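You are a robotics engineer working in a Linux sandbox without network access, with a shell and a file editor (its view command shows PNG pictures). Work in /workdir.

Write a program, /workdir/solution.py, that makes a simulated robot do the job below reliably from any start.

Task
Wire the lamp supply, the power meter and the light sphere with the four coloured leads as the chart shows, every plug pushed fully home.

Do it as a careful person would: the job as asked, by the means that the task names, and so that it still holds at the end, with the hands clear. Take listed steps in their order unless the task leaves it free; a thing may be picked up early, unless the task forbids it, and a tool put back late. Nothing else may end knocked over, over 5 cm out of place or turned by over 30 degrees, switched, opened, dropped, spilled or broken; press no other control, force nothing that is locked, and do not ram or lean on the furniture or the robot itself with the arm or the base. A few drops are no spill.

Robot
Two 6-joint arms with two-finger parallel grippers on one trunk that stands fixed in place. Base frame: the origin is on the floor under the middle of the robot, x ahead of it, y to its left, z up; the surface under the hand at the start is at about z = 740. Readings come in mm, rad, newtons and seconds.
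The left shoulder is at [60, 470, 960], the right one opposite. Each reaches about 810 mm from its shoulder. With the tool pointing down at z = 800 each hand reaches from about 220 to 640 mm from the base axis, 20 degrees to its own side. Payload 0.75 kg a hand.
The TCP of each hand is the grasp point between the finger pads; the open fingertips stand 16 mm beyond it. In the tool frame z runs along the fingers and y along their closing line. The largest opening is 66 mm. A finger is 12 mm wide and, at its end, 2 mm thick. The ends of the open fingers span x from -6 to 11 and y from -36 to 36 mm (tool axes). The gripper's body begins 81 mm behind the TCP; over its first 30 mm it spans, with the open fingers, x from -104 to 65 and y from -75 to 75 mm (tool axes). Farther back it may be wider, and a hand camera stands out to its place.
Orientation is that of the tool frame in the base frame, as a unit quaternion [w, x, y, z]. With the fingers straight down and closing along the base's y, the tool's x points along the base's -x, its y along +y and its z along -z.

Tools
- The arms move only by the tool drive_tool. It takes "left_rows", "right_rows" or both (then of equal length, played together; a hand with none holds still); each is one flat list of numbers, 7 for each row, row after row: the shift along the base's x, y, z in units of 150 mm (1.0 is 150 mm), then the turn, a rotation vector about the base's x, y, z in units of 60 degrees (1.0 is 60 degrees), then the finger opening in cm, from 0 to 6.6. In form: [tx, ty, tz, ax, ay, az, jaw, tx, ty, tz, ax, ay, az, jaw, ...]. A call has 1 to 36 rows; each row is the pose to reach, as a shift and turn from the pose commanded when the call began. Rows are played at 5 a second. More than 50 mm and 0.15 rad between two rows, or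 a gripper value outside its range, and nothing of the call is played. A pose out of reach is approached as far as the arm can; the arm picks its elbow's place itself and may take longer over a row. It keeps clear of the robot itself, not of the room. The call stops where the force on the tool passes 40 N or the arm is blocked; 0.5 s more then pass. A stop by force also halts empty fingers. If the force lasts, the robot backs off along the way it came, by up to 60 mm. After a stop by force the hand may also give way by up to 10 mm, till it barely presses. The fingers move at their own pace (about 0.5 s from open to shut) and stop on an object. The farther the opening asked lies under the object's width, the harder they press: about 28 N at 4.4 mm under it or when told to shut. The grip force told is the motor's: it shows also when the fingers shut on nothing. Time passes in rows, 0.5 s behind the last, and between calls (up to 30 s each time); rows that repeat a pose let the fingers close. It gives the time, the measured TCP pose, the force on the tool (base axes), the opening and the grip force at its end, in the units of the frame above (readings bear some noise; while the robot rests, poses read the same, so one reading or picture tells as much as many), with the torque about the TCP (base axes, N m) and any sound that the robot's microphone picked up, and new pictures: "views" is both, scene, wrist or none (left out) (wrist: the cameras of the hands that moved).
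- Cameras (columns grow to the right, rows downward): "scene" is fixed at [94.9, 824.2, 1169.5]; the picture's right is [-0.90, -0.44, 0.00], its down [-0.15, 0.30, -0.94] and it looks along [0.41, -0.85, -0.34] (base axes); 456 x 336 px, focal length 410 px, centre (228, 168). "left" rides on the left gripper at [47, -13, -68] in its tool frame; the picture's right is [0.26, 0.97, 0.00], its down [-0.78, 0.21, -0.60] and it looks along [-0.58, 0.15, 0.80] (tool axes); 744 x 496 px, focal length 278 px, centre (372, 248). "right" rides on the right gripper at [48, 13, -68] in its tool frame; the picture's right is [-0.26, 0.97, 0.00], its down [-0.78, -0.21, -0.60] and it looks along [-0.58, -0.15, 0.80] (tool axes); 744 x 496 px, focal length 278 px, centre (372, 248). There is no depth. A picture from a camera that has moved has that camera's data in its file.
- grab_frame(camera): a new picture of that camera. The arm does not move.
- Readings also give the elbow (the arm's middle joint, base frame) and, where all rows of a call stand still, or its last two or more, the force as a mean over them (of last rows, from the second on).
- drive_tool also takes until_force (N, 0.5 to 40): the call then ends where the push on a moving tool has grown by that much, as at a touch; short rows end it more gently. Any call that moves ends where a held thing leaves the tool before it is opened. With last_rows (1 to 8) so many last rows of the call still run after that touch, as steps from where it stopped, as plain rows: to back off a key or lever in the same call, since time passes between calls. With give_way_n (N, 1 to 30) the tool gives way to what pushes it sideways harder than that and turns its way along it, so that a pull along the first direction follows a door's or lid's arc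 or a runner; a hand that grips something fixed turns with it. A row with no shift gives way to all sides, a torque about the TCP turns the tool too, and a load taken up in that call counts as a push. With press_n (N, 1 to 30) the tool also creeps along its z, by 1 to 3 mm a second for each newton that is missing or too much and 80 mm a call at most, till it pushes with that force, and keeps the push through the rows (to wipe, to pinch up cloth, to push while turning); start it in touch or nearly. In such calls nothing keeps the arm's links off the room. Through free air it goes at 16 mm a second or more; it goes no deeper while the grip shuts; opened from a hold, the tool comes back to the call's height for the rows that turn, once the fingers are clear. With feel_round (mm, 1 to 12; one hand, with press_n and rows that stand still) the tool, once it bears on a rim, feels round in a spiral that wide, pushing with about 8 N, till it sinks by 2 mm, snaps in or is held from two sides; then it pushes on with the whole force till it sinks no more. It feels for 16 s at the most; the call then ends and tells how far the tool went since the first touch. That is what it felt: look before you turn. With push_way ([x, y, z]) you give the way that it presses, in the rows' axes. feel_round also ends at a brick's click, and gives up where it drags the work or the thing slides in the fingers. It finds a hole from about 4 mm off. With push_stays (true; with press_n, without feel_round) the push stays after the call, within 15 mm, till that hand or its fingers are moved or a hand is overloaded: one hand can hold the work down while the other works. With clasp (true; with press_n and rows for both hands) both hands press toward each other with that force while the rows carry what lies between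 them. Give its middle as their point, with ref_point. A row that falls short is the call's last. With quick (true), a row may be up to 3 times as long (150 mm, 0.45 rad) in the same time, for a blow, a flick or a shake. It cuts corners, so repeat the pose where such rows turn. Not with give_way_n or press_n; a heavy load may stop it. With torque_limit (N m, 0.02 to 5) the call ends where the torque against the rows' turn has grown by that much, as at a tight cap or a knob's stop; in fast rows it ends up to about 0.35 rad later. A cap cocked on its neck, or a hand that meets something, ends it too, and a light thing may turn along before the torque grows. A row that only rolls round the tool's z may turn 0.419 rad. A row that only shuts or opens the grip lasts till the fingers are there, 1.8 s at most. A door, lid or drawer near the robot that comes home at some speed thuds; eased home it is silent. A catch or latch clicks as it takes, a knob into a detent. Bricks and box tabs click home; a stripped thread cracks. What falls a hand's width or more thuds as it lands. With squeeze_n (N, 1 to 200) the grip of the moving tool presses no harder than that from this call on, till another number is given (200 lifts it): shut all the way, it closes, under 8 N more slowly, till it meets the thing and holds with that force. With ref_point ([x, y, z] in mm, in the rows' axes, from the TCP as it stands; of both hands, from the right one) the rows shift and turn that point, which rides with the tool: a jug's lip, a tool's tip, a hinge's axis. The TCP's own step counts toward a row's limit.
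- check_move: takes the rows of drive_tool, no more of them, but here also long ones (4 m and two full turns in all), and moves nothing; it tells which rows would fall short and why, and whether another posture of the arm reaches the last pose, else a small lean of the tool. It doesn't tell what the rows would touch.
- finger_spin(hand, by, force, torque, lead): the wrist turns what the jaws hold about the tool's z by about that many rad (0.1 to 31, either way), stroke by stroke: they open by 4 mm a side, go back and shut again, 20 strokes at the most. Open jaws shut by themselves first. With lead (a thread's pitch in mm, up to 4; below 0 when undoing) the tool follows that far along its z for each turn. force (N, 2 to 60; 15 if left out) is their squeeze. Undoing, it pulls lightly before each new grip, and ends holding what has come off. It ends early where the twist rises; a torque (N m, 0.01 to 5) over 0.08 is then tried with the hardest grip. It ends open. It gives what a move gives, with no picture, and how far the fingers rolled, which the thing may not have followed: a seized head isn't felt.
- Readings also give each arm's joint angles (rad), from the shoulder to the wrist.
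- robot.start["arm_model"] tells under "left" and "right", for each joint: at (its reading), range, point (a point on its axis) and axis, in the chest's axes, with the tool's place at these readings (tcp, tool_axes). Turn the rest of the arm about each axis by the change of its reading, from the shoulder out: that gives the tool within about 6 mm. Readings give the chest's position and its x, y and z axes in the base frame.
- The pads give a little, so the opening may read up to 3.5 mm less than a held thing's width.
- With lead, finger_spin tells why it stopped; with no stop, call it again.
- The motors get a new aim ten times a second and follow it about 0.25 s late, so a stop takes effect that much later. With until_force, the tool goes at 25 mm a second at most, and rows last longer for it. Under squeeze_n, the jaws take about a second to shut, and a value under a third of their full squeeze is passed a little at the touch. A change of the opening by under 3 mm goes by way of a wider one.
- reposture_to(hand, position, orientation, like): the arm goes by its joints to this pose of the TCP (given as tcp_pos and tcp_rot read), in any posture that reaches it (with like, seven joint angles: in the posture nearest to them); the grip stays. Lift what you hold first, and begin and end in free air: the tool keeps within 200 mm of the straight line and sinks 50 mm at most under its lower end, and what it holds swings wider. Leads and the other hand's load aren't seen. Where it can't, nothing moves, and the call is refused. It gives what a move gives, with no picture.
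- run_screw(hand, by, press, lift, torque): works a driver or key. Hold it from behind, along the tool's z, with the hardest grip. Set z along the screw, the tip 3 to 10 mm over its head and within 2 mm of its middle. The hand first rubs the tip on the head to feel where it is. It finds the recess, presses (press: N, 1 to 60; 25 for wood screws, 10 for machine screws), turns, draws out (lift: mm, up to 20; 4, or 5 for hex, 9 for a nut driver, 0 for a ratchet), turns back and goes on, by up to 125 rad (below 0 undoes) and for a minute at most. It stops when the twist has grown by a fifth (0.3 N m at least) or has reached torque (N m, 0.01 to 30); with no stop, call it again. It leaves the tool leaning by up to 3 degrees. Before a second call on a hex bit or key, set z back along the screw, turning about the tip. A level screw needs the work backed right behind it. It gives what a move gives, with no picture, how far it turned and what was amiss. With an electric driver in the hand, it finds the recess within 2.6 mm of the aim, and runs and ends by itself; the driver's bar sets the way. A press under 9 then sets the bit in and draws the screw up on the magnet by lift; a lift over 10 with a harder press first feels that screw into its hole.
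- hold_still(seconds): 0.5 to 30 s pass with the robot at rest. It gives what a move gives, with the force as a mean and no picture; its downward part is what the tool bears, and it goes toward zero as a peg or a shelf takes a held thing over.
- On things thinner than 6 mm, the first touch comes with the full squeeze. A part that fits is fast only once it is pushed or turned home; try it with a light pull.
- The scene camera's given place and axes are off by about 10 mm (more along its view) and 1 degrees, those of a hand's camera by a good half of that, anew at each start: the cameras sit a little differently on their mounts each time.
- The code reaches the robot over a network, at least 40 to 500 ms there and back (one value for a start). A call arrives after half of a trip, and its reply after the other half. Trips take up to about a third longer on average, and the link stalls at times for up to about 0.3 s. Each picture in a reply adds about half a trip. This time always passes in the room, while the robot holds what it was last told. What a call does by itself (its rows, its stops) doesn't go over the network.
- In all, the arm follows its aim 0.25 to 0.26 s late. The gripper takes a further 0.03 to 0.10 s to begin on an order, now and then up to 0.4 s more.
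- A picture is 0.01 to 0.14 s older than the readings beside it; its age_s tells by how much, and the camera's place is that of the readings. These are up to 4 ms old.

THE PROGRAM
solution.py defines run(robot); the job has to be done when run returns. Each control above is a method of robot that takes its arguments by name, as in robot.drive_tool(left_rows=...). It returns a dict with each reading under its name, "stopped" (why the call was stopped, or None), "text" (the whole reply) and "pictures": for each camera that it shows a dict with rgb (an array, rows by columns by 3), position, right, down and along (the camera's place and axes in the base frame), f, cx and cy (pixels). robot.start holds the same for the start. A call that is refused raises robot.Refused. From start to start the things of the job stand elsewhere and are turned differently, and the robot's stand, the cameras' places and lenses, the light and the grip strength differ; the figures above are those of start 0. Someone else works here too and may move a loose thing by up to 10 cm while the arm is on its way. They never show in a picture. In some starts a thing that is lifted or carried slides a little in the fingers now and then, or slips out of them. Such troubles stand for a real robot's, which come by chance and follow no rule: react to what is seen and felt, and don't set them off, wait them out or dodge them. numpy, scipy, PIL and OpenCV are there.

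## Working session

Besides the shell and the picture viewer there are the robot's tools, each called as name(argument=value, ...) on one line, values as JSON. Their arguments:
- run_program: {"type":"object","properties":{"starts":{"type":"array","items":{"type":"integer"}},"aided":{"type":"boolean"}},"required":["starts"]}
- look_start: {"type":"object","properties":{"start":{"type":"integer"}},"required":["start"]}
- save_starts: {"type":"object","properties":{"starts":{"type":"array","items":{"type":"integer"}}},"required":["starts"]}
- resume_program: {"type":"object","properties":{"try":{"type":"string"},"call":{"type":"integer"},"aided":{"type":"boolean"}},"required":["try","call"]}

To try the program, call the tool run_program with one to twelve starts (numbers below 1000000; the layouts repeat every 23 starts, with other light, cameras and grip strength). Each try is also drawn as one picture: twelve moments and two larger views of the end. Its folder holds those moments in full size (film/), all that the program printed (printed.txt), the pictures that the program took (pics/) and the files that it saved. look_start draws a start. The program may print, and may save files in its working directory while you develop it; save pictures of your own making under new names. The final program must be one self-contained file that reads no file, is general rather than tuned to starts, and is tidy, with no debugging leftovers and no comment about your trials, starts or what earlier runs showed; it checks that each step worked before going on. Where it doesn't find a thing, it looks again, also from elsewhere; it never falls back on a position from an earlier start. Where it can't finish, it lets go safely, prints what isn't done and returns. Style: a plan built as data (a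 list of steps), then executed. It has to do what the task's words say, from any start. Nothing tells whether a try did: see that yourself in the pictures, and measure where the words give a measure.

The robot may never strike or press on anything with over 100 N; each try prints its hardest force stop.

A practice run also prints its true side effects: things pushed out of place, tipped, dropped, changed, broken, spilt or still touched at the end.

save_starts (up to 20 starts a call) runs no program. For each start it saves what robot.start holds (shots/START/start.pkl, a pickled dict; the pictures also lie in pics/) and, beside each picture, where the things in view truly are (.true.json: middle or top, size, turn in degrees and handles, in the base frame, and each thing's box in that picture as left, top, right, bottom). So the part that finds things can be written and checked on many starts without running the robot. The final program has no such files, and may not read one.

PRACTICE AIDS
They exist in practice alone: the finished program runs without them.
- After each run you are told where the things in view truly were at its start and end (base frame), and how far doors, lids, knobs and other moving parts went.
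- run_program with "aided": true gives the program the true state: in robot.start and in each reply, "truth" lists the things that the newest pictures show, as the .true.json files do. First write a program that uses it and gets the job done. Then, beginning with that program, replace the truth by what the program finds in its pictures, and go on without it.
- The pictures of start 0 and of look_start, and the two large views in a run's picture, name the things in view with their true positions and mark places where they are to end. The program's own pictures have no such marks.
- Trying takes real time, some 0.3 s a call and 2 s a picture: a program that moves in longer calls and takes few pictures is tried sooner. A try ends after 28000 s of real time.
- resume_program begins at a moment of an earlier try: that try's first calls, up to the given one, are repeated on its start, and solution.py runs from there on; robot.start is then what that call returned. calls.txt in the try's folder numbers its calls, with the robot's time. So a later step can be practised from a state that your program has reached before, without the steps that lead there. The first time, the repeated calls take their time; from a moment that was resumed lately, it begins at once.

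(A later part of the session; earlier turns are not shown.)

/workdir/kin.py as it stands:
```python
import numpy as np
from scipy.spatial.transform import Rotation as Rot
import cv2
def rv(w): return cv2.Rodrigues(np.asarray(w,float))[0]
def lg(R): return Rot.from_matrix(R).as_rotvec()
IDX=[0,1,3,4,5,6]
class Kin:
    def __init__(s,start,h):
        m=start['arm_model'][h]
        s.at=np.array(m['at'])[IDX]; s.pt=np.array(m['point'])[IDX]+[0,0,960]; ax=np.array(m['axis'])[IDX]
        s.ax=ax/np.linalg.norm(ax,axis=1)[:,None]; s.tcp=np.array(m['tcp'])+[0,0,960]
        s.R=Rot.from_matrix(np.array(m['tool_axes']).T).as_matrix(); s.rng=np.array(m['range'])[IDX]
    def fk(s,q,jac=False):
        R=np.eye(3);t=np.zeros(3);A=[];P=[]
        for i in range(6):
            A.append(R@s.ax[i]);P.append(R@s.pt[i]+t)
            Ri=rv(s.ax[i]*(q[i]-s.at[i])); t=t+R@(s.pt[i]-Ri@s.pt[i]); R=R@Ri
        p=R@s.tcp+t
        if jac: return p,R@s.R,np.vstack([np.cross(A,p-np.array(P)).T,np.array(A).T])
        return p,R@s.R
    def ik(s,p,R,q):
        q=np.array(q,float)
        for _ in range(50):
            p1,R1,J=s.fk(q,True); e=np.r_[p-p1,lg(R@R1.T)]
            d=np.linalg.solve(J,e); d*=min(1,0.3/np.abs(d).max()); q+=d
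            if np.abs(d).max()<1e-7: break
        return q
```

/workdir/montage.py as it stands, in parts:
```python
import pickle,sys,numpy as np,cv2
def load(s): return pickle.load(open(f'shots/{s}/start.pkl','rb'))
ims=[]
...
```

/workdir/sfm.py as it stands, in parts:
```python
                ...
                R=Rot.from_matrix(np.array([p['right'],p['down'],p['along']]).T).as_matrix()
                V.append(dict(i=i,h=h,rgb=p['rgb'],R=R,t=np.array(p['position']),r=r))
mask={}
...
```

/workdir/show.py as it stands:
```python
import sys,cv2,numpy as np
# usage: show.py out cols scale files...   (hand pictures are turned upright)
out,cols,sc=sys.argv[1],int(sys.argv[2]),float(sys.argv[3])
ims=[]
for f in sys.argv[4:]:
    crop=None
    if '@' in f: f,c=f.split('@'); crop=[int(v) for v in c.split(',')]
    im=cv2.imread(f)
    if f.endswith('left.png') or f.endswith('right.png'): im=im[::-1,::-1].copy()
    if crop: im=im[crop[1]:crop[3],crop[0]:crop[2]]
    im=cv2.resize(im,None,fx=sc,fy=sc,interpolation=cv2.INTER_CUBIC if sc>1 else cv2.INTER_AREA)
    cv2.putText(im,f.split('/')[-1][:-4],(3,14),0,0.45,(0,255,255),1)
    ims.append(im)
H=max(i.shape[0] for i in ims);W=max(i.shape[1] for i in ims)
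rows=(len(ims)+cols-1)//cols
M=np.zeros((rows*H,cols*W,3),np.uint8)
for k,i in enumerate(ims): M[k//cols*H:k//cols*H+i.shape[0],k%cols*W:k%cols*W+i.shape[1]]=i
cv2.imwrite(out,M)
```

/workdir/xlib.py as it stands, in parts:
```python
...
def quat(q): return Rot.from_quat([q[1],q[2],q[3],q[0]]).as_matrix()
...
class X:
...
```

View /workdir/tmp/m.png

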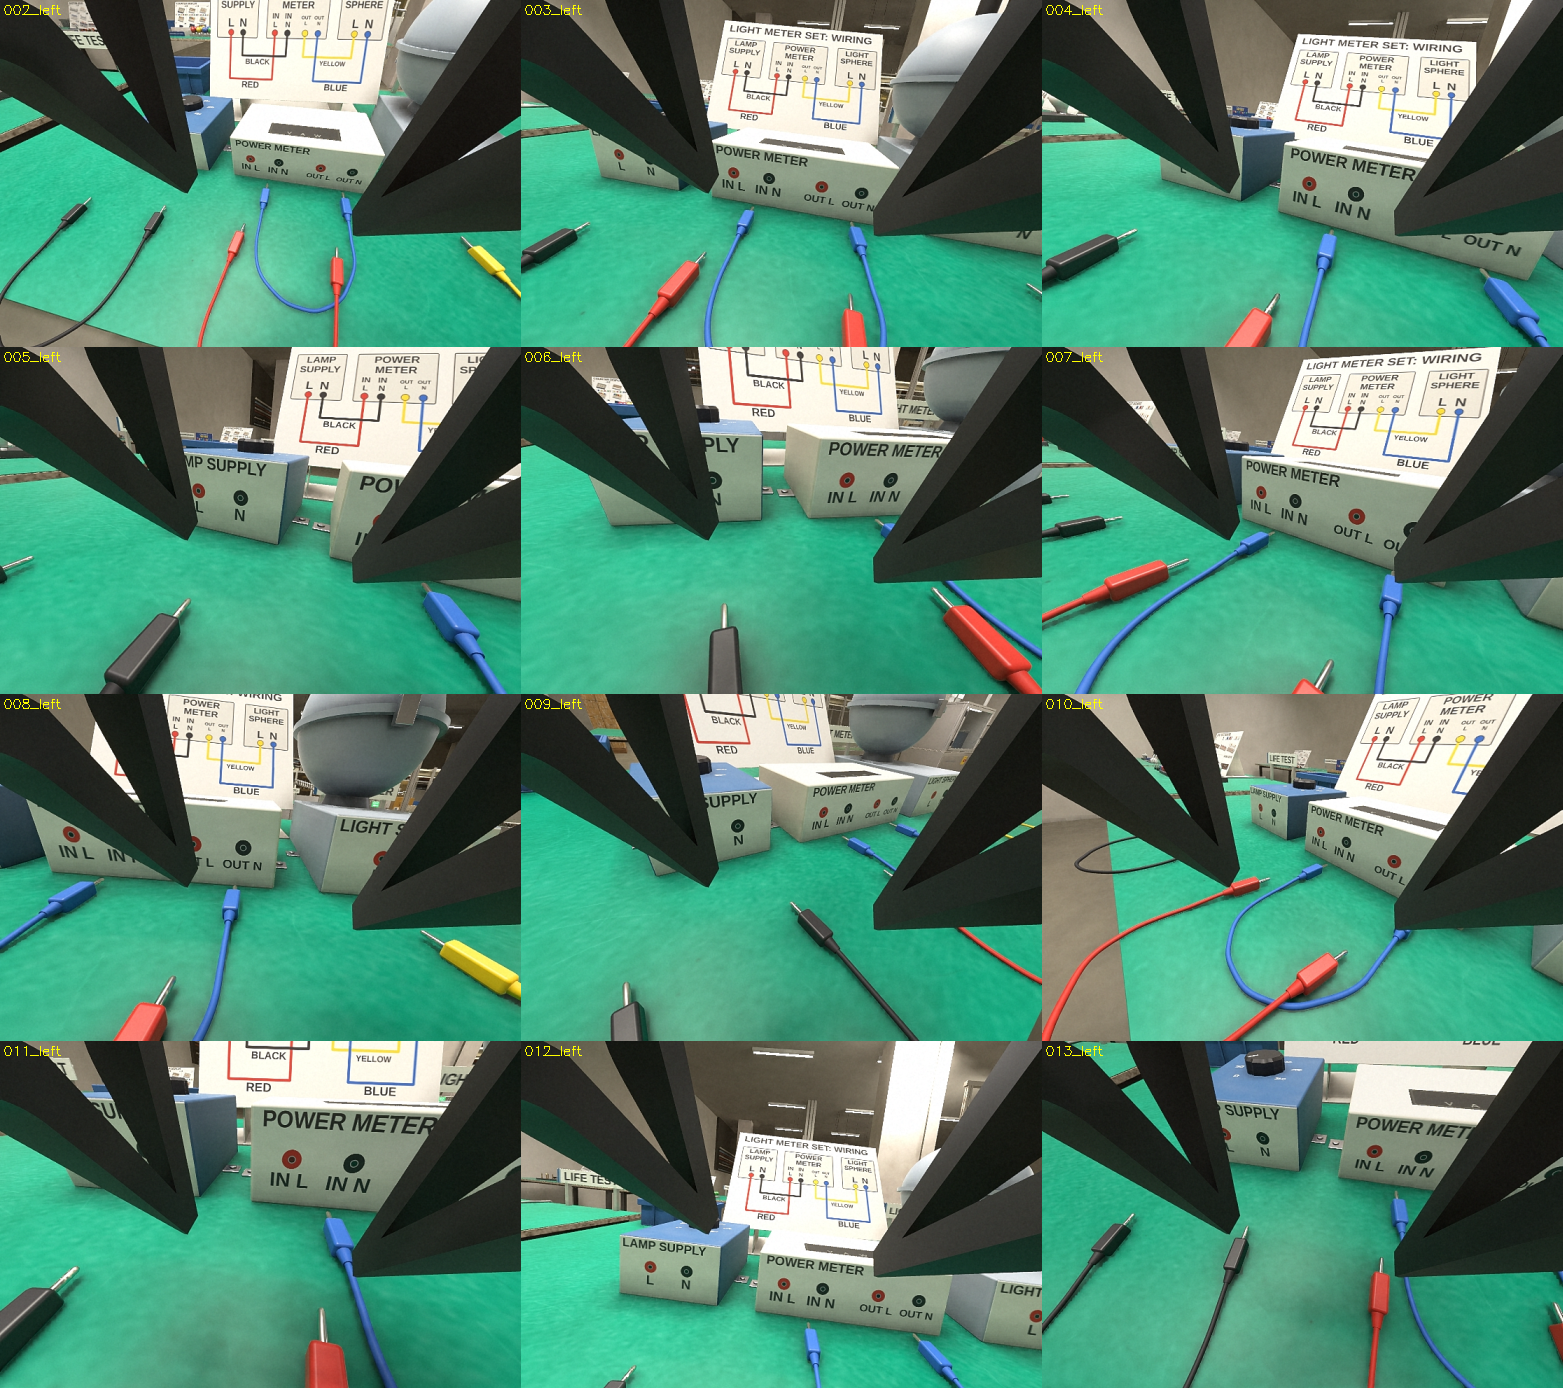

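```bash
cd /workdir && cat > ba.py <<'E'
import pickle,numpy as np,sys,cv2
from kin import *
from xlib import quat
np.set_printoptions(precision=2,suppress=True,linewidth=200)
s=int(sys.argv[1])
V,P,O=pickle.load(open(f'tmp/sfm{s}.pkl','rb'))
L=pickle.load(open(f'runs/004_start{s}/log.pkl','rb'));st=L[0][1]
K={h:Kin(st,h) for h in('left','right')}
for v in V:
    h=v['h'];r=v['r'];p,R=np.array(r[h+'_tcp_pos']),quat(r[h+'_tcp_rot'])
    v['ct']=R.T@(v['t']-p);v['cR']=R.T@v['R']
MT={h:(np.mean([v['ct'] for v in V if v['h']==h],0),Rot.from_matrix([v['cR'] for v in V if v['h']==h]).mean().as_matrix()) for h in K}
print(MT['left'][0],MT['right'][0])
for v in V:
    h=v['h'];R=v['R']@MT[h][1].T;p=v['t']-R@MT[h][0];v['p0'],v['R0']=p,R
    v['q']=K[h].ik(p,R,np.array(v['r'][h+'_joint angles'])[IDX])
vi=O[:,0].astype(int);pi=O[:,1].astype(int);uv=O[:,2:]
hi=np.array([v['h']=='right' for v in V]).astype(int)
def cams(x):
    A=x[:32].reshape(2,16);F=x[32:].reshape(-1,6);Rs=[];ts=[];T=[]
    for k,v in enumerate(V):
        a=A[hi[k]];h=v['h']
        p,R=K[h].fk(v['q']+a[:6]+F[k])
        T.append((p,R));Rs.append(R@rv(a[9:12])@MT[h][1]);ts.append(p+R@(MT[h][0]+a[6:9]))
    return np.array(Rs),np.array(ts),A[hi,12:],T
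def proj(c,P):
    Rs,ts,I,_=c;X=np.einsum('nji,nj->ni',Rs[vi],P[pi]-ts[vi]);n=X[:,:2]/X[:,2:];I=I[vi]
    return (277.8*(1+I[:,:1])*n*(1+I[:,1:2]*(n**2).sum(1,keepdims=True))+[372,248]+I[:,2:4]-uv)
for fs in (1e-5,0.005):
  sig=np.r_[np.tile(np.r_[[0.03]*6,[3]*3,[0.01]*3,0.02,0.02,3,3],2),[fs]*(6*len(V))]
  x=np.zeros(len(sig))
  for it in range(25):
    c=cams(x);r=proj(c,P);e=np.linalg.norm(r,axis=1);sc=max(0.7,10*0.7**it);w=1/np.sqrt(1+(e/sc)**2)/0.5
    J=np.zeros((len(O),2,len(x)+P.size))
    for j in range(32):
        d=np.zeros(len(x));d[j]=sig[j]*1e-3;J[:,:,j]=(proj(cams(x+d),P)-r)/d[j]
    for j in range(6):
        d=np.zeros(len(x));d[32+j::6]=1e-6;J[np.arange(len(O)),:,32+6*vi+j]=(proj(cams(x+d),P)-r)/1e-6
    for j in range(3): J[np.arange(len(O)),:,len(x)+3*pi+j]=(proj(c,P+np.eye(3)[j]*1e-3)-r)/1e-3
    J=(J*w[:,None,None]).reshape(2*len(O),-1);H=J.T@J+np.diag(np.r_[1/sig**2,[1e-4]*P.size]);g=J.T@(r*w[:,None]).ravel()+np.r_[x/sig**2,np.zeros(P.size)]
    d=-np.linalg.solve(H,g);x+=d[:len(x)];P=P+d[len(x):].reshape(-1,3)
  sd=np.sqrt(np.diag(np.linalg.inv(H)))
  print('fs',fs,'median',np.median(e))
  for k in range(2):
    a=x[16*k:16*k+16];b=sd[16*k:16*k+16];print(' joff mrad',a[:6]*1000,'mount',a[6:9],a[9:12]*1000,'f,k%',a[12:14]*100,a[14:]);print('    sd',b[:6]*1000,b[6:9],b[9:12]*1000,b[12:14]*100,b[14:])
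c=cams(x)
for k,v in enumerate(V):
    if len(sys.argv)>2: print(v['h'][0],v['p0'].round(),'dp',c[3][k][0]-v['p0'],'dR',np.degrees(lg(c[3][k][1]@v['R0'].T)),'free',x[32+6*k:38+6*k]*1000)
    v['Rt']=c[0][k];v['tt']=c[1][k];v['I']=c[2][k]
pickle.dump((V,P,O),open(f'tmp/ba{s}.pkl','wb'))
E
python3 ba.py 13 v; python3 ba.py 0; python3 ba.py 3
```

```text
[ 47.83 -11.87 -66.83] [ 48.25  13.25 -68.81]
fs 1e-05 median 0.2662758476916532
 joff mrad [ 10.84  -3.01   5.1  -53.45  21.4   -9.39] mount [-6.53  6.57 14.6 ] [ 7.19 -1.81 -1.59] f,k% [-0.13 -0.19] [ 0.33 -0.88]
    sd [0.59 0.65 0.61 0.23 0.3  9.43] [0.33 0.53 0.33] [0.43 0.87 9.41] [0.1  0.06] [0.25 0.26]
 joff mrad [-20.85  -3.76  -5.82  76.45   0.48  27.55] mount [-6.84  0.61 10.88] [-5.99  7.57  1.73] f,k% [-0.01 -0.2 ] [-0.87 -0.2 ]
    sd [0.47 0.68 0.8  0.23 0.34 9.45] [0.35 0.54 0.36] [0.78 1.05 9.4 ] [0.12 0.09] [0.39 0.3 ]
fs 0.005 median 0.21360978234772507
 joff mrad [ 12.7    2.42  -4.41 -55.36  25.69 -11.77] mount [-6.83  6.51 11.58] [ 4.89 -6.82 -1.26] f,k% [0.31 0.01] [0.42 1.13]
    sd [ 3.26  4.28  4.58  4.14  2.92 10.08] [1.21 1.32 1.57] [2.65 3.56 9.42] [0.26 0.12] [0.43 0.59]
 joff mrad [-27.32  -2.21  -8.65  73.99   0.56  24.54] mount [-5.43  0.4   6.33] [-8.18  6.78  1.72] f,k% [ 0.1  -0.22] [-0.39  0.62]
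    sd [ 3.06  4.69  5.2   4.21  3.03 10.09] [1.29 1.37 1.58] [2.74 3.77 9.42] [0.34 0.15] [0.67 0.63]
l [ 295.  196. 1103.] dp [1.25 7.17 1.94] dR [ 2.87 -1.46 -0.93] free [ 0.55 -3.   -0.13  2.66  0.89  0.27]
r [ 332. -117. 1046.] dp [-1.51  2.68  3.63] dR [ 3.02  3.16 -2.66] free [-0.36  0.73  0.46  2.42  1.06 -0.46]
l [337.  65. 948.] dp [2.03 4.58 2.53] dR [ 2.75 -2.08 -1.76] free [ 0.71 -1.4  -0.36  0.36 -0.51  1.2 ]
l [379.  43. 862.] dp [2.25 0.67 5.46] dR [ 2.61 -2.43 -2.11] free [-0.27 -2.04 -0.05  0.04 -1.25 -0.92]
l [419. 103. 832.] dp [ 2.94 -0.87  6.47] dR [ 2.74 -2.27 -2.34] free [-0.56 -1.7  -0.37 -1.05 -0.7  -0.28]
l [437. 204. 812.] dp [ 3.05 -0.5   4.71] dR [ 2.83 -1.59 -2.9 ] free [-0.94 -2.45  0.38 -0.87 -3.33 -0.09]
l [436. 223. 813.] dp [-1.25 -0.12  0.33] dR [ 2.87 -0.72 -3.35] free [ 0.79 -1.36 -0.85  0.48 -1.66  0.49]
l [427.   4. 815.] dp [2.44 1.14 6.99] dR [ 2.7  -2.41 -1.46] free [-0.43  1.67 -7.38 -1.14  1.28 -1.48]
l [428. -55. 815.] dp [1.75 1.89 4.5 ] dR [ 2.74 -2.54 -1.55] free [-1.48  0.01 -2.54 -0.68 -2.29 -2.63]
l [397. 301. 847.] dp [-3.64  0.41 -1.34] dR [ 2.43  0.14 -3.81] free [ 0.59 -0.15 -1.94  0.28 -0.62  1.19]
l [379. -31. 864.] dp [-3.04 10.07 -8.05] dR [ 4.8  -1.14 -0.21] free [ 1.41 14.47 14.23 -1.32 13.5   0.75]
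l [447. 145. 798.] dp [0.99 1.23 2.29] dR [ 2.92 -1.28 -2.87] free [-0.09 -0.71 -1.9   0.54 -1.46  0.15]
l [378. 140. 892.] dp [ 2.8  -2.81  6.81] dR [ 2.43 -2.65 -2.37] free [-0.87 -1.16  0.74 -1.12 -2.7  -0.65]
l [397. 171. 860.] dp [-0.32  4.94  1.04] dR [ 2.89 -0.93 -2.87] free [ 0.95 -2.12  0.06  0.28 -0.45  1.66]
r [338. -63. 950.] dp [-0.56  1.41  1.9 ] dR [ 2.84  3.36 -3.84] free [0.87 0.34 0.36 1.02 1.16 1.51]
r [380. -41. 863.] dp [ 3.24 -4.32 -1.06] dR [ 2.99  3.05 -4.86] free [-0.73 -0.76 -0.67  0.78  1.01 -0.31]
r [ 419. -101.  835.] dp [ 3.63 -7.22 -2.17] dR [ 3.14  2.37 -5.33] free [-2.32 -0.15 -0.86  0.04  0.36 -1.27]
r [ 437. -204.  815.] dp [ 3.52 -7.14 -0.67] dR [ 3.15  1.48 -5.87] free [-3.05  0.53 -1.44 -1.15  0.41 -1.4 ]
r [ 436. -221.  816.] dp [ 6.4  -3.52  2.5 ] dR [ 3.35  1.4  -5.94] free [ 1.59  1.97 -3.12  0.9  -0.08  1.24]
r [427.  -4. 819.] dp [ 2.73 -4.96 -3.28] dR [ 2.89  2.98 -4.04] free [-0.83 -0.44  3.43 -2.77  0.32  0.06]
r [428.  55. 817.] dp [ 4.15 -3.34 -0.28] dR [ 3.2   3.44 -3.91] free [ 1.23 -1.11  0.41  0.09  0.49  1.47]
r [ 397. -299.  849.] dp [ 6.03 -0.36  4.93] dR [ 3.45  0.89 -5.75] free [ 2.79 -1.85  1.99  1.85 -1.91 -0.6 ]
r [380.  30. 852.] dp [ 1.91 -0.44 -0.92] dR [ 2.79  3.13 -2.52] free [ 1.24  0.48 -0.36 -1.97 -0.87  1.12]
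r [ 446. -144.  800.] dp [ 3.96 -2.75  0.94] dR [ 3.25  1.94 -5.49] free [ 0.4   1.3  -1.21 -0.51 -0.34  0.61]
r [ 379. -139.  895.] dp [ 4.95 -9.19 -2.12] dR [ 3.13  2.47 -5.34] free [-3.95 -1.4  -1.03 -0.36 -1.45 -3.51]
r [ 396. -172.  861.] dp [1.19 3.38 3.4 ] dR [ 3.19  2.19 -5.04] free [ 2.36  0.29  1.8   1.73 -0.12  2.22]
[ 47.92 -13.37 -66.99] [ 46.28  12.29 -68.11]
fs 1e-05 median 0.28957321592461543
 joff mrad [-13.82   6.16   3.2   51.11 -33.54  35.4 ] mount [-1.95  1.06 -3.61] [ 5.87  3.08 -4.21] f,k% [-0.35 -0.16] [ 1.12 -0.01]
    sd [0.55 0.75 0.69 0.26 0.34 9.41] [0.31 0.56 0.41] [0.59 1.06 9.38] [0.12 0.08] [0.32 0.3 ]
 joff mrad [ 18.66  11.72  -5.02 -60.57 -10.87  31.23] mount [1.41 4.19 2.31] [-6.27 -3.35  1.52] f,k% [ 0.08 -0.05] [0.82 0.3 ]
    sd [0.54 0.73 0.76 0.3  0.38 9.4 ] [0.38 0.57 0.43] [0.61 1.09 9.37] [0.14 0.09] [0.33 0.34]
fs 0.005 median 0.18695454420166385
 joff mrad [-11.81   1.84   7.42  47.2  -37.45  37.93] mount [-0.5  -1.16 -2.97] [ 8.16  8.36 -3.53] f,k% [0.23 0.13] [ 0.2  -0.56]
    sd [ 3.24  4.7   4.71  4.2   2.81 10.03] [1.2  1.36 1.56] [2.69 3.62 9.4 ] [0.28 0.12] [0.55 0.57]
 joff mrad [ 15.57   9.65   1.03 -57.51 -16.92  29.19] mount [2.84 3.49 1.87] [-1.45  1.01  1.84] f,k% [0.06 0.02] [-0.09 -0.75]
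    sd [ 3.1   4.89  5.81  4.69  3.69 10.33] [1.26 1.4  1.71] [3.5  4.13 9.39] [0.33 0.14] [0.55 0.67]
[ 47.18 -12.54 -66.44] [ 46.93  13.81 -68.37]
fs 1e-05 median 0.30154185887054064
 joff mrad [-4.87 -0.96 -4.89 14.37  6.59 34.2 ] mount [ 1.93  4.19 -3.92] [-14.5   -7.56  -6.27] f,k% [ 0.07 -0.37] [ 0.02 -0.16]
    sd [0.55 0.84 0.53 0.18 0.32 9.39] [0.34 0.55 0.35] [0.45 0.86 9.37] [0.1  0.07] [0.27 0.27]
 joff mrad [-10.52  -0.38   7.14  22.45   0.81  37.24] mount [-0.48 -1.56  7.44] [-3.2  -7.94  4.88] f,k% [-0.55 -0.06] [-1.    1.51]
    sd [0.51 0.92 0.94 0.3  0.42 9.42] [0.3  0.54 0.34] [0.8  1.18 9.38] [0.13 0.07] [0.31 0.35]
fs 0.005 median 0.19317232978713583
 joff mrad [-6.52 -7.1  -2.07 15.4   8.43 31.67] mount [ 0.6   4.19 -4.29] [-13.01  -5.94  -5.79] f,k% [-0.08 -0.17] [0.32 0.33]
    sd [ 3.18  4.33  4.61  4.06  2.82 10.01] [1.17 1.34 1.54] [2.61 3.59 9.4 ] [0.25 0.12] [0.51 0.61]
 joff mrad [-13.76   3.05   0.71  17.04   0.95  33.8 ] mount [ 0.24 -1.19  4.72] [-7.31 -3.08  4.42] f,k% [-0.18  0.03] [-0.07  0.84]
    sd [ 3.2   4.79  5.42  4.57  3.56 10.12] [1.35 1.36 1.58] [3.1 4.2 9.4] [0.31 0.14] [0.61 0.66]
```

```bash
cd /workdir
cat > geo.py <<'E'
import pickle,numpy as np,sys,cv2,itertools
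np.set_printoptions(precision=1,suppress=True,linewidth=200)
def blobs(rgb):
    g=rgb[...,1];out=[]
    bg=cv2.morphologyEx(g,cv2.MORPH_CLOSE,np.ones((61,61)))
    m=(g<0.68*bg).astype(np.uint8)
    for c in cv2.findContours(m,cv2.RETR_LIST,cv2.CHAIN_APPROX_NONE)[0]:
        if len(c)<25 or len(c)>250 or cv2.contourArea(c,True)>0: continue
        (x,y),(a,b),t=cv2.fitEllipse(c);t=np.radians(t)
        q=(c[:,0]-[x,y])@np.array([[np.cos(t),-np.sin(t)],[np.sin(t),np.cos(t)]])/[a/2,b/2]
        if np.abs(np.linalg.norm(q,axis=1)-1).max()*a/2<1.0 and a/b>0.4: out.append((x+.5,y+.5,a+1,b+1))
    return out
rows=[]
for s in (0,3,13):
    V,P,O=pickle.load(open(f'tmp/ba{s}.pkl','rb'))
    rays=[]
    for k,v in enumerate(V):
        for b in blobs(v['rgb']):
            d=v['Rt']@np.r_[(np.array(b[:2])-[372,248]-v['I'][2:])/277.8/(1+v['I'][0]),1];rays.append((k,v['tt'],d/np.linalg.norm(d)))
    T=np.array([r[1] for r in rays]);D=np.array([r[2] for r in rays]);used=np.zeros(len(T),bool);S=[]
    def tri(ii):
        M=np.eye(3)-D[ii,:,None]*D[ii,None,:];return np.linalg.solve(M.sum(0)+1e-9*np.eye(3),np.einsum('nij,nj->i',M,T[ii]))
    for _ in range(8):
        best=[]
        for a,b in itertools.combinations(np.where(~used)[0],2):
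            if rays[a][0]==rays[b][0]: continue
            X=tri([a,b])
            if not 765<X[2]<800: continue
            ii=np.where((np.linalg.norm(np.cross(X-T,D),axis=1)<1.2)&~used)[0]
            if len(ii)>len(best): best=ii
        if len(best)<2: break
        used[best]=True;S.append(np.r_[tri(best),len(best)])
    S=np.array(sorted(S,key=lambda x:-x[1]));print(s);print(S);d=np.diff(S[:,:3],axis=0);print(np.linalg.norm(d,axis=1),np.degrees(np.arctan2(d[:,0],-d[:,1])))
    pickle.dump(S,open(f'tmp/sock{s}.pkl','wb'))
    if len(S)==8:
      row=[]
      for a,b,W in((0,1,140),(2,5,230),(6,7,150)):
        c=(S[a,:3]+S[b,:3])/2;u=S[b,:3]-S[a,:3];u/=np.linalg.norm(u)
        xs,zs=np.meshgrid(np.arange(-W/2,W/2,1/3),np.arange(50,-50,-1/3));X=c+xs[...,None]*u+zs[...,None]*[0,0,1]
        st=[]
        for v in V:
            mk=np.array([w['rgb'].max(2) for w in V if w['h']==v['h']]).max(0)>85
            Y=(X-v['tt'])@v['Rt'];uv=(Y[...,:2]/Y[...,2:]*277.8*(1+v['I'][0])+[371.5,247.5]+v['I'][2:]).astype(np.float32)
            if np.linalg.norm(c-v['tt'])>300: continue
            im=v['rgb'].astype(np.float32);im[~mk]=np.nan
            st.append(cv2.remap(im,uv,None,cv2.INTER_LINEAR,borderValue=(np.nan,)*3))
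        row.append(np.nan_to_num(np.nanmedian(st,0)).astype(np.uint8))
      rows.append(np.hstack(row))
cv2.imwrite('tmp/m.png',np.vstack(rows)[...,::-1])
E
python3 geo.py 2>&1 | grep -v -i warn
```

```text
  q=(c[:,0]-[x,y])@np.array([[np.cos(t),-np.sin(t)],[np.sin(t),np.cos(t)]])/[a/2,b/2]
  q=(c[:,0]-[x,y])@np.array([[np.cos(t),-np.sin(t)],[np.sin(t),np.cos(t)]])/[a/2,b/2]
  if np.abs(np.linalg.norm(q,axis=1)-1).max()*a/2<1.0 and a/b>0.4: out.append((x+.5,y+.5,a+1,b+1))
0
[[ 508.1  259.8  778.5    4. ]
 [ 507.1  209.5  779.2    9. ]
 [ 506.8   79.5  779.5   13. ]
 [ 506.8   29.5  779.5    9. ]
 [ 506.   -40.7  779.8    8. ]
 [ 506.2  -90.7  779.7   11. ]
 [ 506.1 -231.2  780.     6. ]
 [ 505.9 -281.6  780.1    3. ]]
[ 50.3 130.   50.   70.2  50.1 140.5  50.3] [-1.2 -0.1  0.  -0.6  0.2 -0.  -0.3]
3
[[ 506.5  134.4  786.6    9. ]
 [ 506.4   84.5  786.7   13. ]
 [ 506.4   29.7  768.     6. ]
 [ 506.5   14.2  786.6   10. ]
 [ 506.4  -20.1  767.9    8. ]
 [ 506.4  -35.6  786.4   10. ]
 [ 506.  -176.1  786.3    9. ]
 [ 505.9 -226.4  786.1    6. ]]
[ 49.9  57.8  24.2  39.   24.2 140.5  50.3] [-0.1 -0.   0.3 -0.1  0.1 -0.2 -0.2]
13
[[ 553.6  137.8  789.6   11. ]
 [ 553.9   87.7  789.8   13. ]
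 [ 554.2   32.9  771.7    6. ]
 [ 554.2   17.5  790.3   10. ]
 [ 553.8  -16.7  772.1    5. ]
 [ 554.1  -32.1  790.7   12. ]
 [ 555.1 -172.1  791.4   10. ]
 [ 555.4 -222.2  791.6   10. ]]
[ 50.1  57.7  24.2  38.8  24.2 140.   50.1] [ 0.3  0.3 -0.3 -0.7  1.2  0.4  0.3]
```

View /workdir/tmp/m.png

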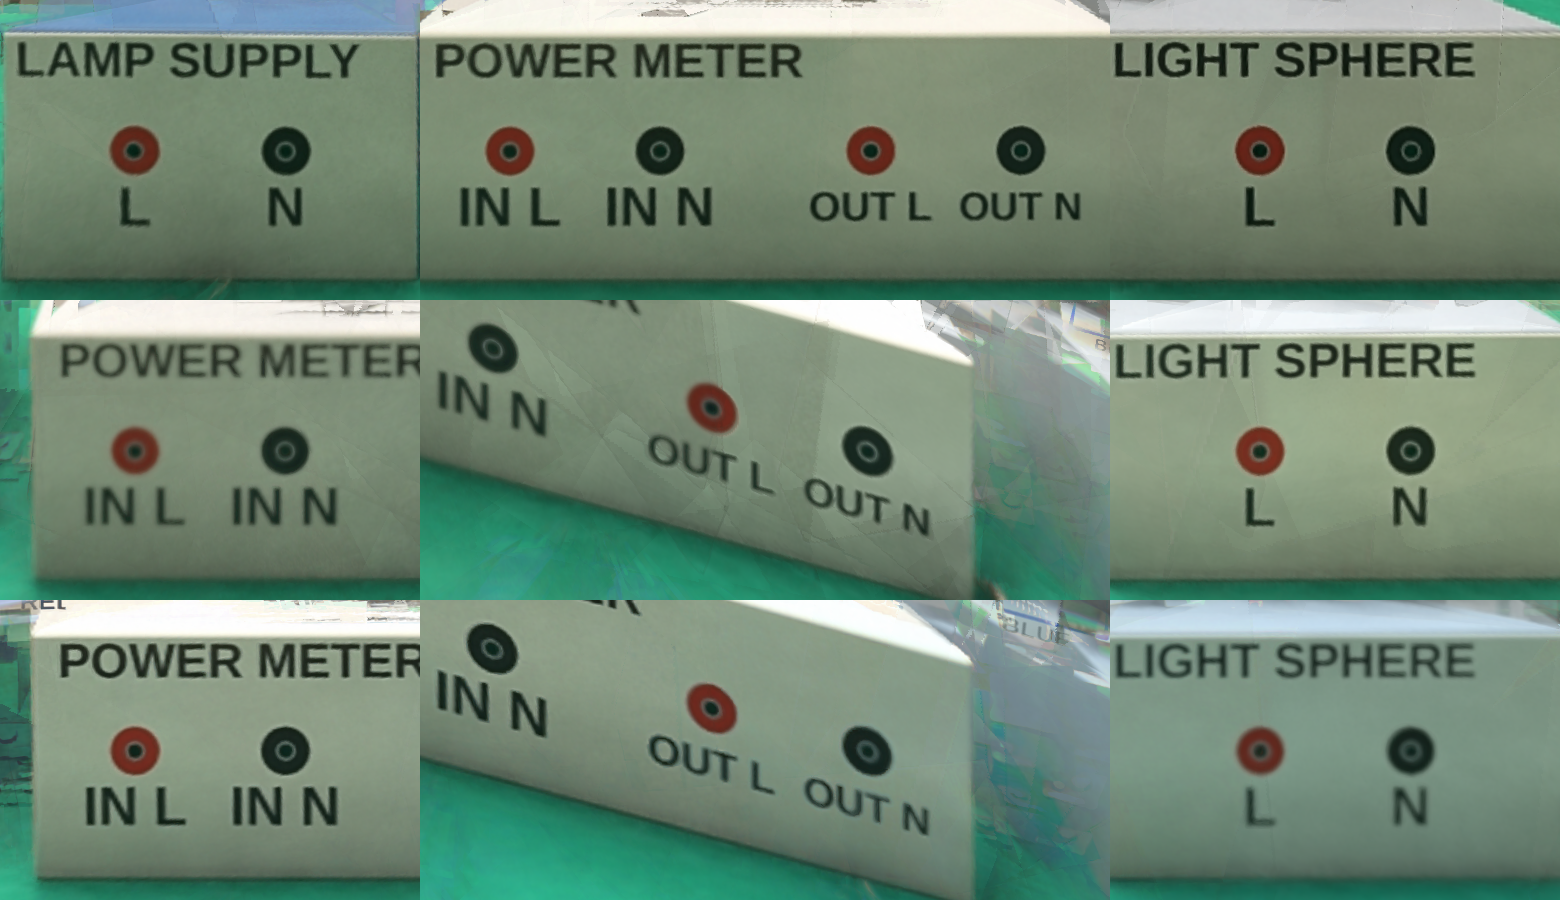

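```bash
cd /workdir
P=runs/004_start13/pics; Q=runs/003_start0/pics; python3 show.py tmp/m.png 2 2.6 $P/013_left.png@240,160,560,400 $P/015_left.png@240,160,560,400 $P/006_left.png@424,256,744,496 $Q/008_left.png@240,160,560,400
```

```text
(no output)
```

View /workdir/tmp/m.png

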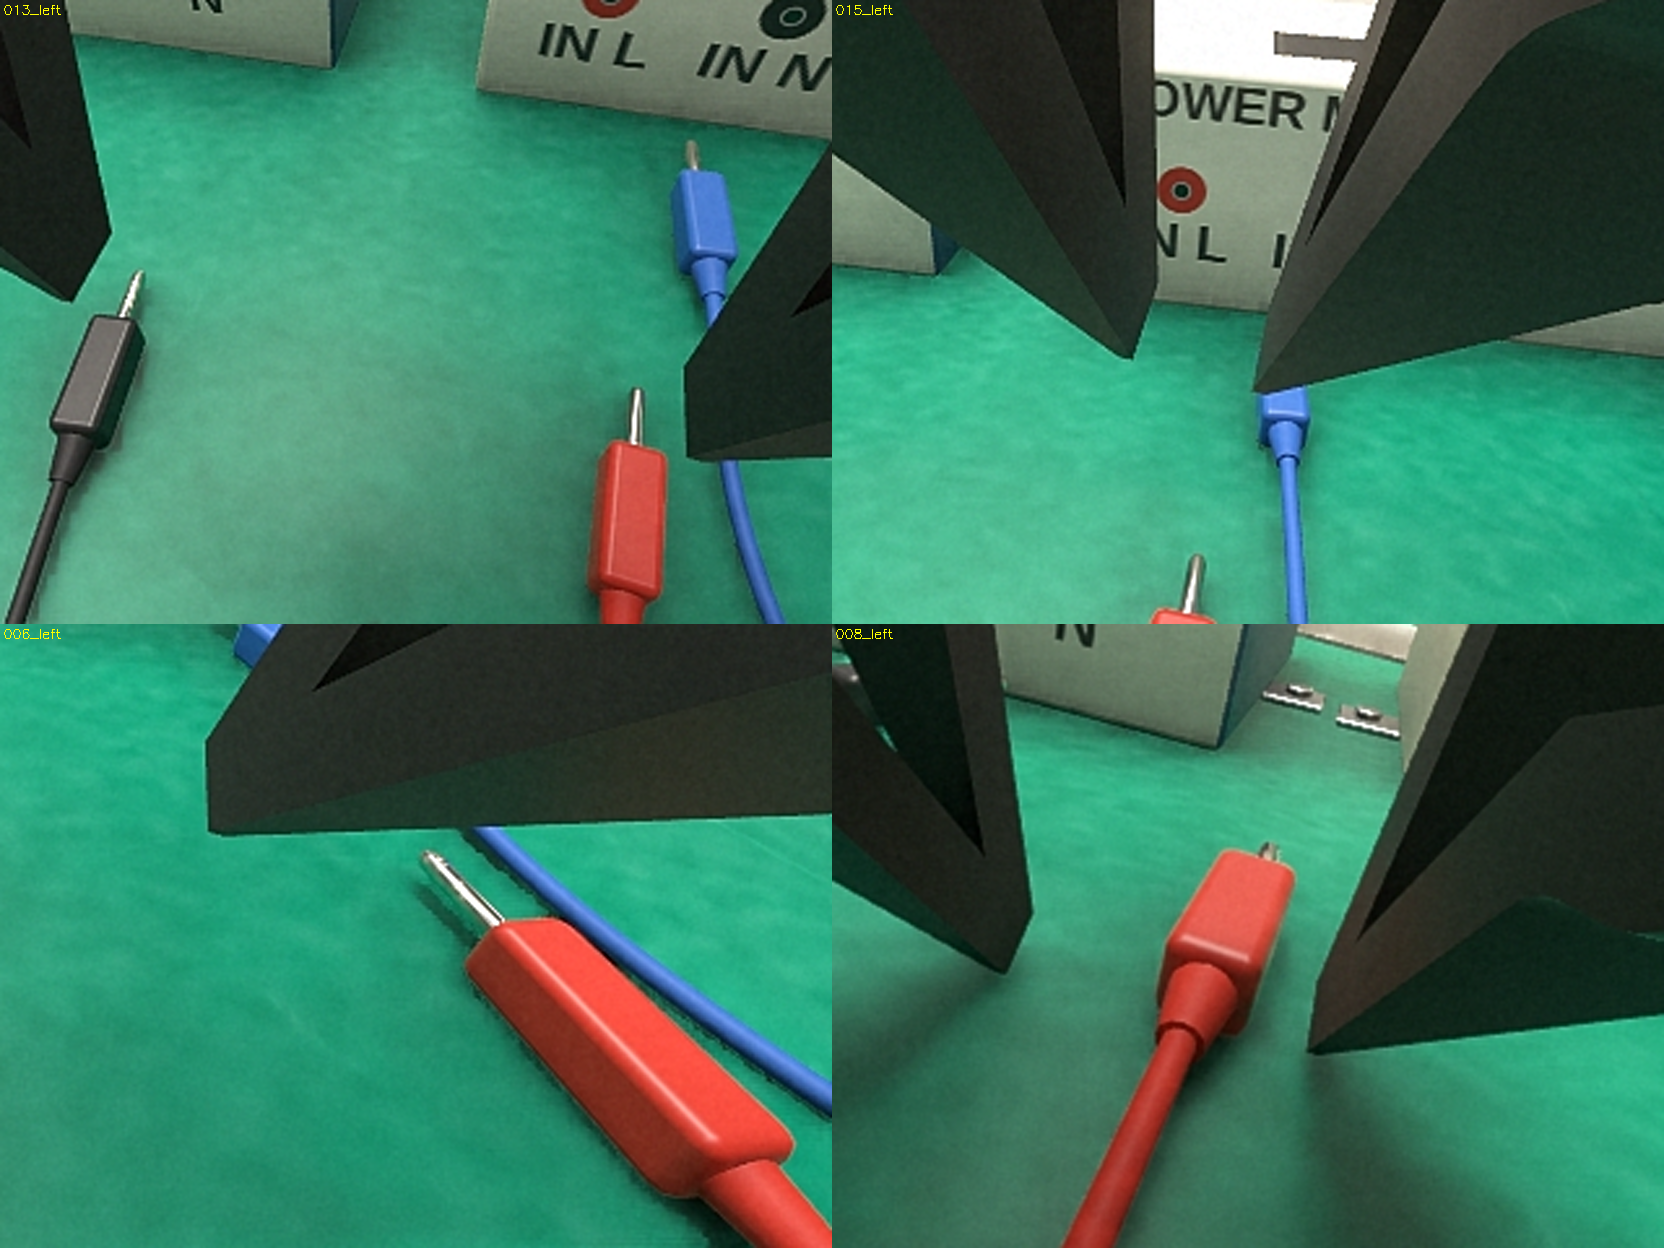

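```bash
cd /workdir && cat > fing.py <<'E'
import pickle,numpy as np,cv2
from kin import *
from xlib import quat
from scipy.optimize import least_squares
from scipy.ndimage import map_coordinates as mc
np.set_printoptions(precision=2,suppress=True,linewidth=200)
C=[]
def add(r,h,img,tag):
    p=r['pictures'][h];R=Rot.from_matrix(np.array([p['right'],p['down'],p['along']]).T).as_matrix()
    P,Q=np.array(r[h+'_tcp_pos']),quat(r[h+'_tcp_rot'])
    C.append(dict(h=h,t=Q.T@(p['position']-P),R=Q.T@R,g=img.astype(np.float32),tag=tag,x=np.zeros(6)))
for s in (0,3,13):
    L=pickle.load(open(f'runs/004_start{s}/log.pkl','rb'))
    for h in('left','right'):
        add(L[0][1],h,np.mean([r['pictures'][h]['rgb'][...,1] for t,r,c in L if t=='look' and h in r['pictures']],0),f'm{s}')
for s in range(23):
    r=pickle.load(open(f'shots/{s}/start.pkl','rb'))
    for h in('left','right'): add(r,h,r['pictures'][h]['rgb'].max(2),s)
def proj(c,x,X):
    Y=(X-c['t']-x[:3])@(rv(x[3:])@c['R']);return Y[...,:2]/Y[...,2:]*277.8+[371.5,247.5]
def segs(m):
    out=[]
    for sg in(1,-1):
        out+=[([m[0],sg*33,16],[m[1],sg*33,16]),([m[0],sg*33,16],[m[2],sg*33,-24]),([m[1],sg*m[3],16],[m[4],sg*m[5],-9])]
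    return np.array(out,float)
def pts(m):
    S=segs(m);t=np.linspace(0.12,0.88,12)[None,:,None]
    return (S[:,:1]*(1-t)+S[:,1:]*t).reshape(-1,3),np.repeat(S[:,1]-S[:,0],12,0)
def normals(c,x,m):
    X,D=pts(m);u=proj(c,x,X);d=proj(c,x,X+D*0.01)-u;n=d[:,::-1]*[1,-1]/np.linalg.norm(d,axis=1)[:,None]
    ins=proj(c,x,np.c_[np.full(len(X),3.),np.sign(X[:,1])*33,np.full(len(X),5)])
    return X,u,n*np.sign(((u-ins)*n).sum(1))[:,None]
m=np.array([-4,5,-16,34.5,14,46.])
def edges(c,m,rad):
    X,u,n=normals(c,c['x'],m);o=np.arange(-rad,rad+.1,0.25);P=u[:,None]+n[:,None]*o[None,:,None]
    f=lambda P:mc(c['g'],[P[...,1],P[...,0]],order=1,mode='nearest')
    a,b=f(P-n[:,None]),f(P+n[:,None]);gr=(b-a)*(f(P-3*n[:,None])<75);k=gr.argmax(1)
    return u+n*o[k][:,None],n,gr.max(1)>20
for it in range(8):
    for c in C:
        if it in(0,3):
            X,u,n=normals(c,np.zeros(6),m);G=np.stack(np.meshgrid(*[np.arange(-14,15,1.5)]*3),-1).reshape(-1,1,3)
            U=proj(c,np.zeros(6),X-G);g=np.clip(c['g'],50,110)
            f=lambda P:g[np.clip(P[...,1].round().astype(int),0,495),np.clip(P[...,0].round().astype(int),0,743)]
            sc=sum((f(U+k*n)-f(U-k*n)).mean(1) for k in(3,8));c['x']=np.r_[G[sc.argmax(),0],0,0,0]
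    E=[edges(c,m,[20,12,8,6,4,3,3,3][it]) for c in C]
    def res(z):
        X,_=pts(z[:6]);xs=z[6:].reshape(-1,6)
        return np.concatenate([((proj(c,x,X)-e)*n).sum(1)*ok*2 for c,x,(e,n,ok) in zip(C,xs,E)]+[(xs/[4,4,4,.007,.007,.007]).ravel()])
    z=least_squares(res,np.r_[m,np.ravel([c['x'] for c in C])],loss='soft_l1',x_scale='jac',max_nfev=12).x
    m=z[:6]
    for c,x in zip(C,z[6:].reshape(-1,6)): c['x']=x
    print(m,np.median(np.abs(res(z)))/2)
for c in C[:6]+[c for c in C if c['tag'] in(0,3,13)]: print(c['tag'],c['h'],c['t'],c['x'][:3],c['x'][3:]*1000)
for h in('left','right'):
    A=np.array([c['x'] for c in C if c['h']==h])*[1,1,1,1e3,1e3,1e3];print(h,A.mean(0),A.std(0),np.abs(A).max(0))
ims=[]
for c in C[:6]:
    im=cv2.cvtColor(c['g'].astype(np.uint8),cv2.COLOR_GRAY2BGR)
    for u in proj(c,c['x'],pts(m)[0]): cv2.circle(im,tuple(np.round(u).astype(int)),1,(0,0,255),-1)
    ims.append(im[100:450,100:650])
cv2.imwrite('tmp/m.png',np.vstack([np.hstack(ims[0:2]),np.hstack(ims[4:6])]))
E
python3 fing.py
```

```text
[ -4.16   6.85 -10.52  24.63  12.02  33.16] 0.299119423663069
[ -3.66   6.81 -10.38  30.86  13.18  38.7 ] 0.1604426221608517
[-2.63  7.88 -9.33 32.61 14.24 39.76] 0.2027589445798535
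[-2.55  7.93 -9.6  32.8  14.24 39.94] 0.48367153320096046
[-2.81  8.25 -9.66 30.71 14.38 38.24] 0.20421787147772807
[-2.61  7.99 -9.31 32.33 14.38 39.35] 0.18937880803835563
[-2.62  7.98 -9.33 32.43 14.3  39.5 ] 0.21961387613933253
[-2.61  8.01 -9.33 32.38 14.27 39.6 ] 0.22948991384943035
m0 left [ 47.45 -13.38 -66.9 ] [-2.81  3.79 -4.77] [33.89  0.84  8.6 ]
m0 right [ 46.56  12.31 -68.46] [ 0.97 -0.4   2.06] [-40.58  -2.82 -10.25]
m3 left [ 46.75 -12.35 -67.01] [ 0.41  5.82 -4.67] [ 0.93 -6.6  -8.68]
m3 right [ 47.07  13.96 -68.7 ] [-0.97 -4.3   7.28] [-32.93  -1.13 -13.99]
m13 left [ 47.32 -12.02 -66.75] [-6.7   6.38 13.28] [ 16.07 -15.92  -1.83]
m13 right [ 48.53  13.33 -68.4 ] [-7.36 -3.04 12.44] [-33.93 -11.23 -15.47]
0 left [ 47.45 -13.38 -66.9 ] [-2.82  3.67 -4.74] [33.    0.66  7.67]
0 right [ 46.56  12.31 -68.46] [ 0.85 -0.29  2.08] [-40.06  -2.02  -8.92]
3 left [ 46.75 -12.35 -67.01] [ 0.38  5.89 -4.59] [ 1.73 -6.26 -8.54]
3 right [ 47.07  13.96 -68.7 ] [-0.92 -4.16  7.35] [-32.09  -1.96 -13.  ]
13 left [ 47.32 -12.02 -66.75] [-6.85  6.43 13.22] [ 16.45 -13.38  -1.53]
13 right [ 48.53  13.33 -68.4 ] [-7.35 -2.95 12.46] [-33.18 -11.47 -14.98]
left [-1.04  3.16 -1.71 24.81 -1.34  5.31] [ 4.72  2.77  7.66 11.22  9.77  7.75] [10.56  8.2  13.28 41.67 28.79 19.58]
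right [  0.69  -2.94   0.25 -29.1   -0.88 -11.  ] [ 4.87  3.03  6.99 10.46 10.49  7.38] [ 9.6  12.33 13.01 45.93 24.92 30.67]
```

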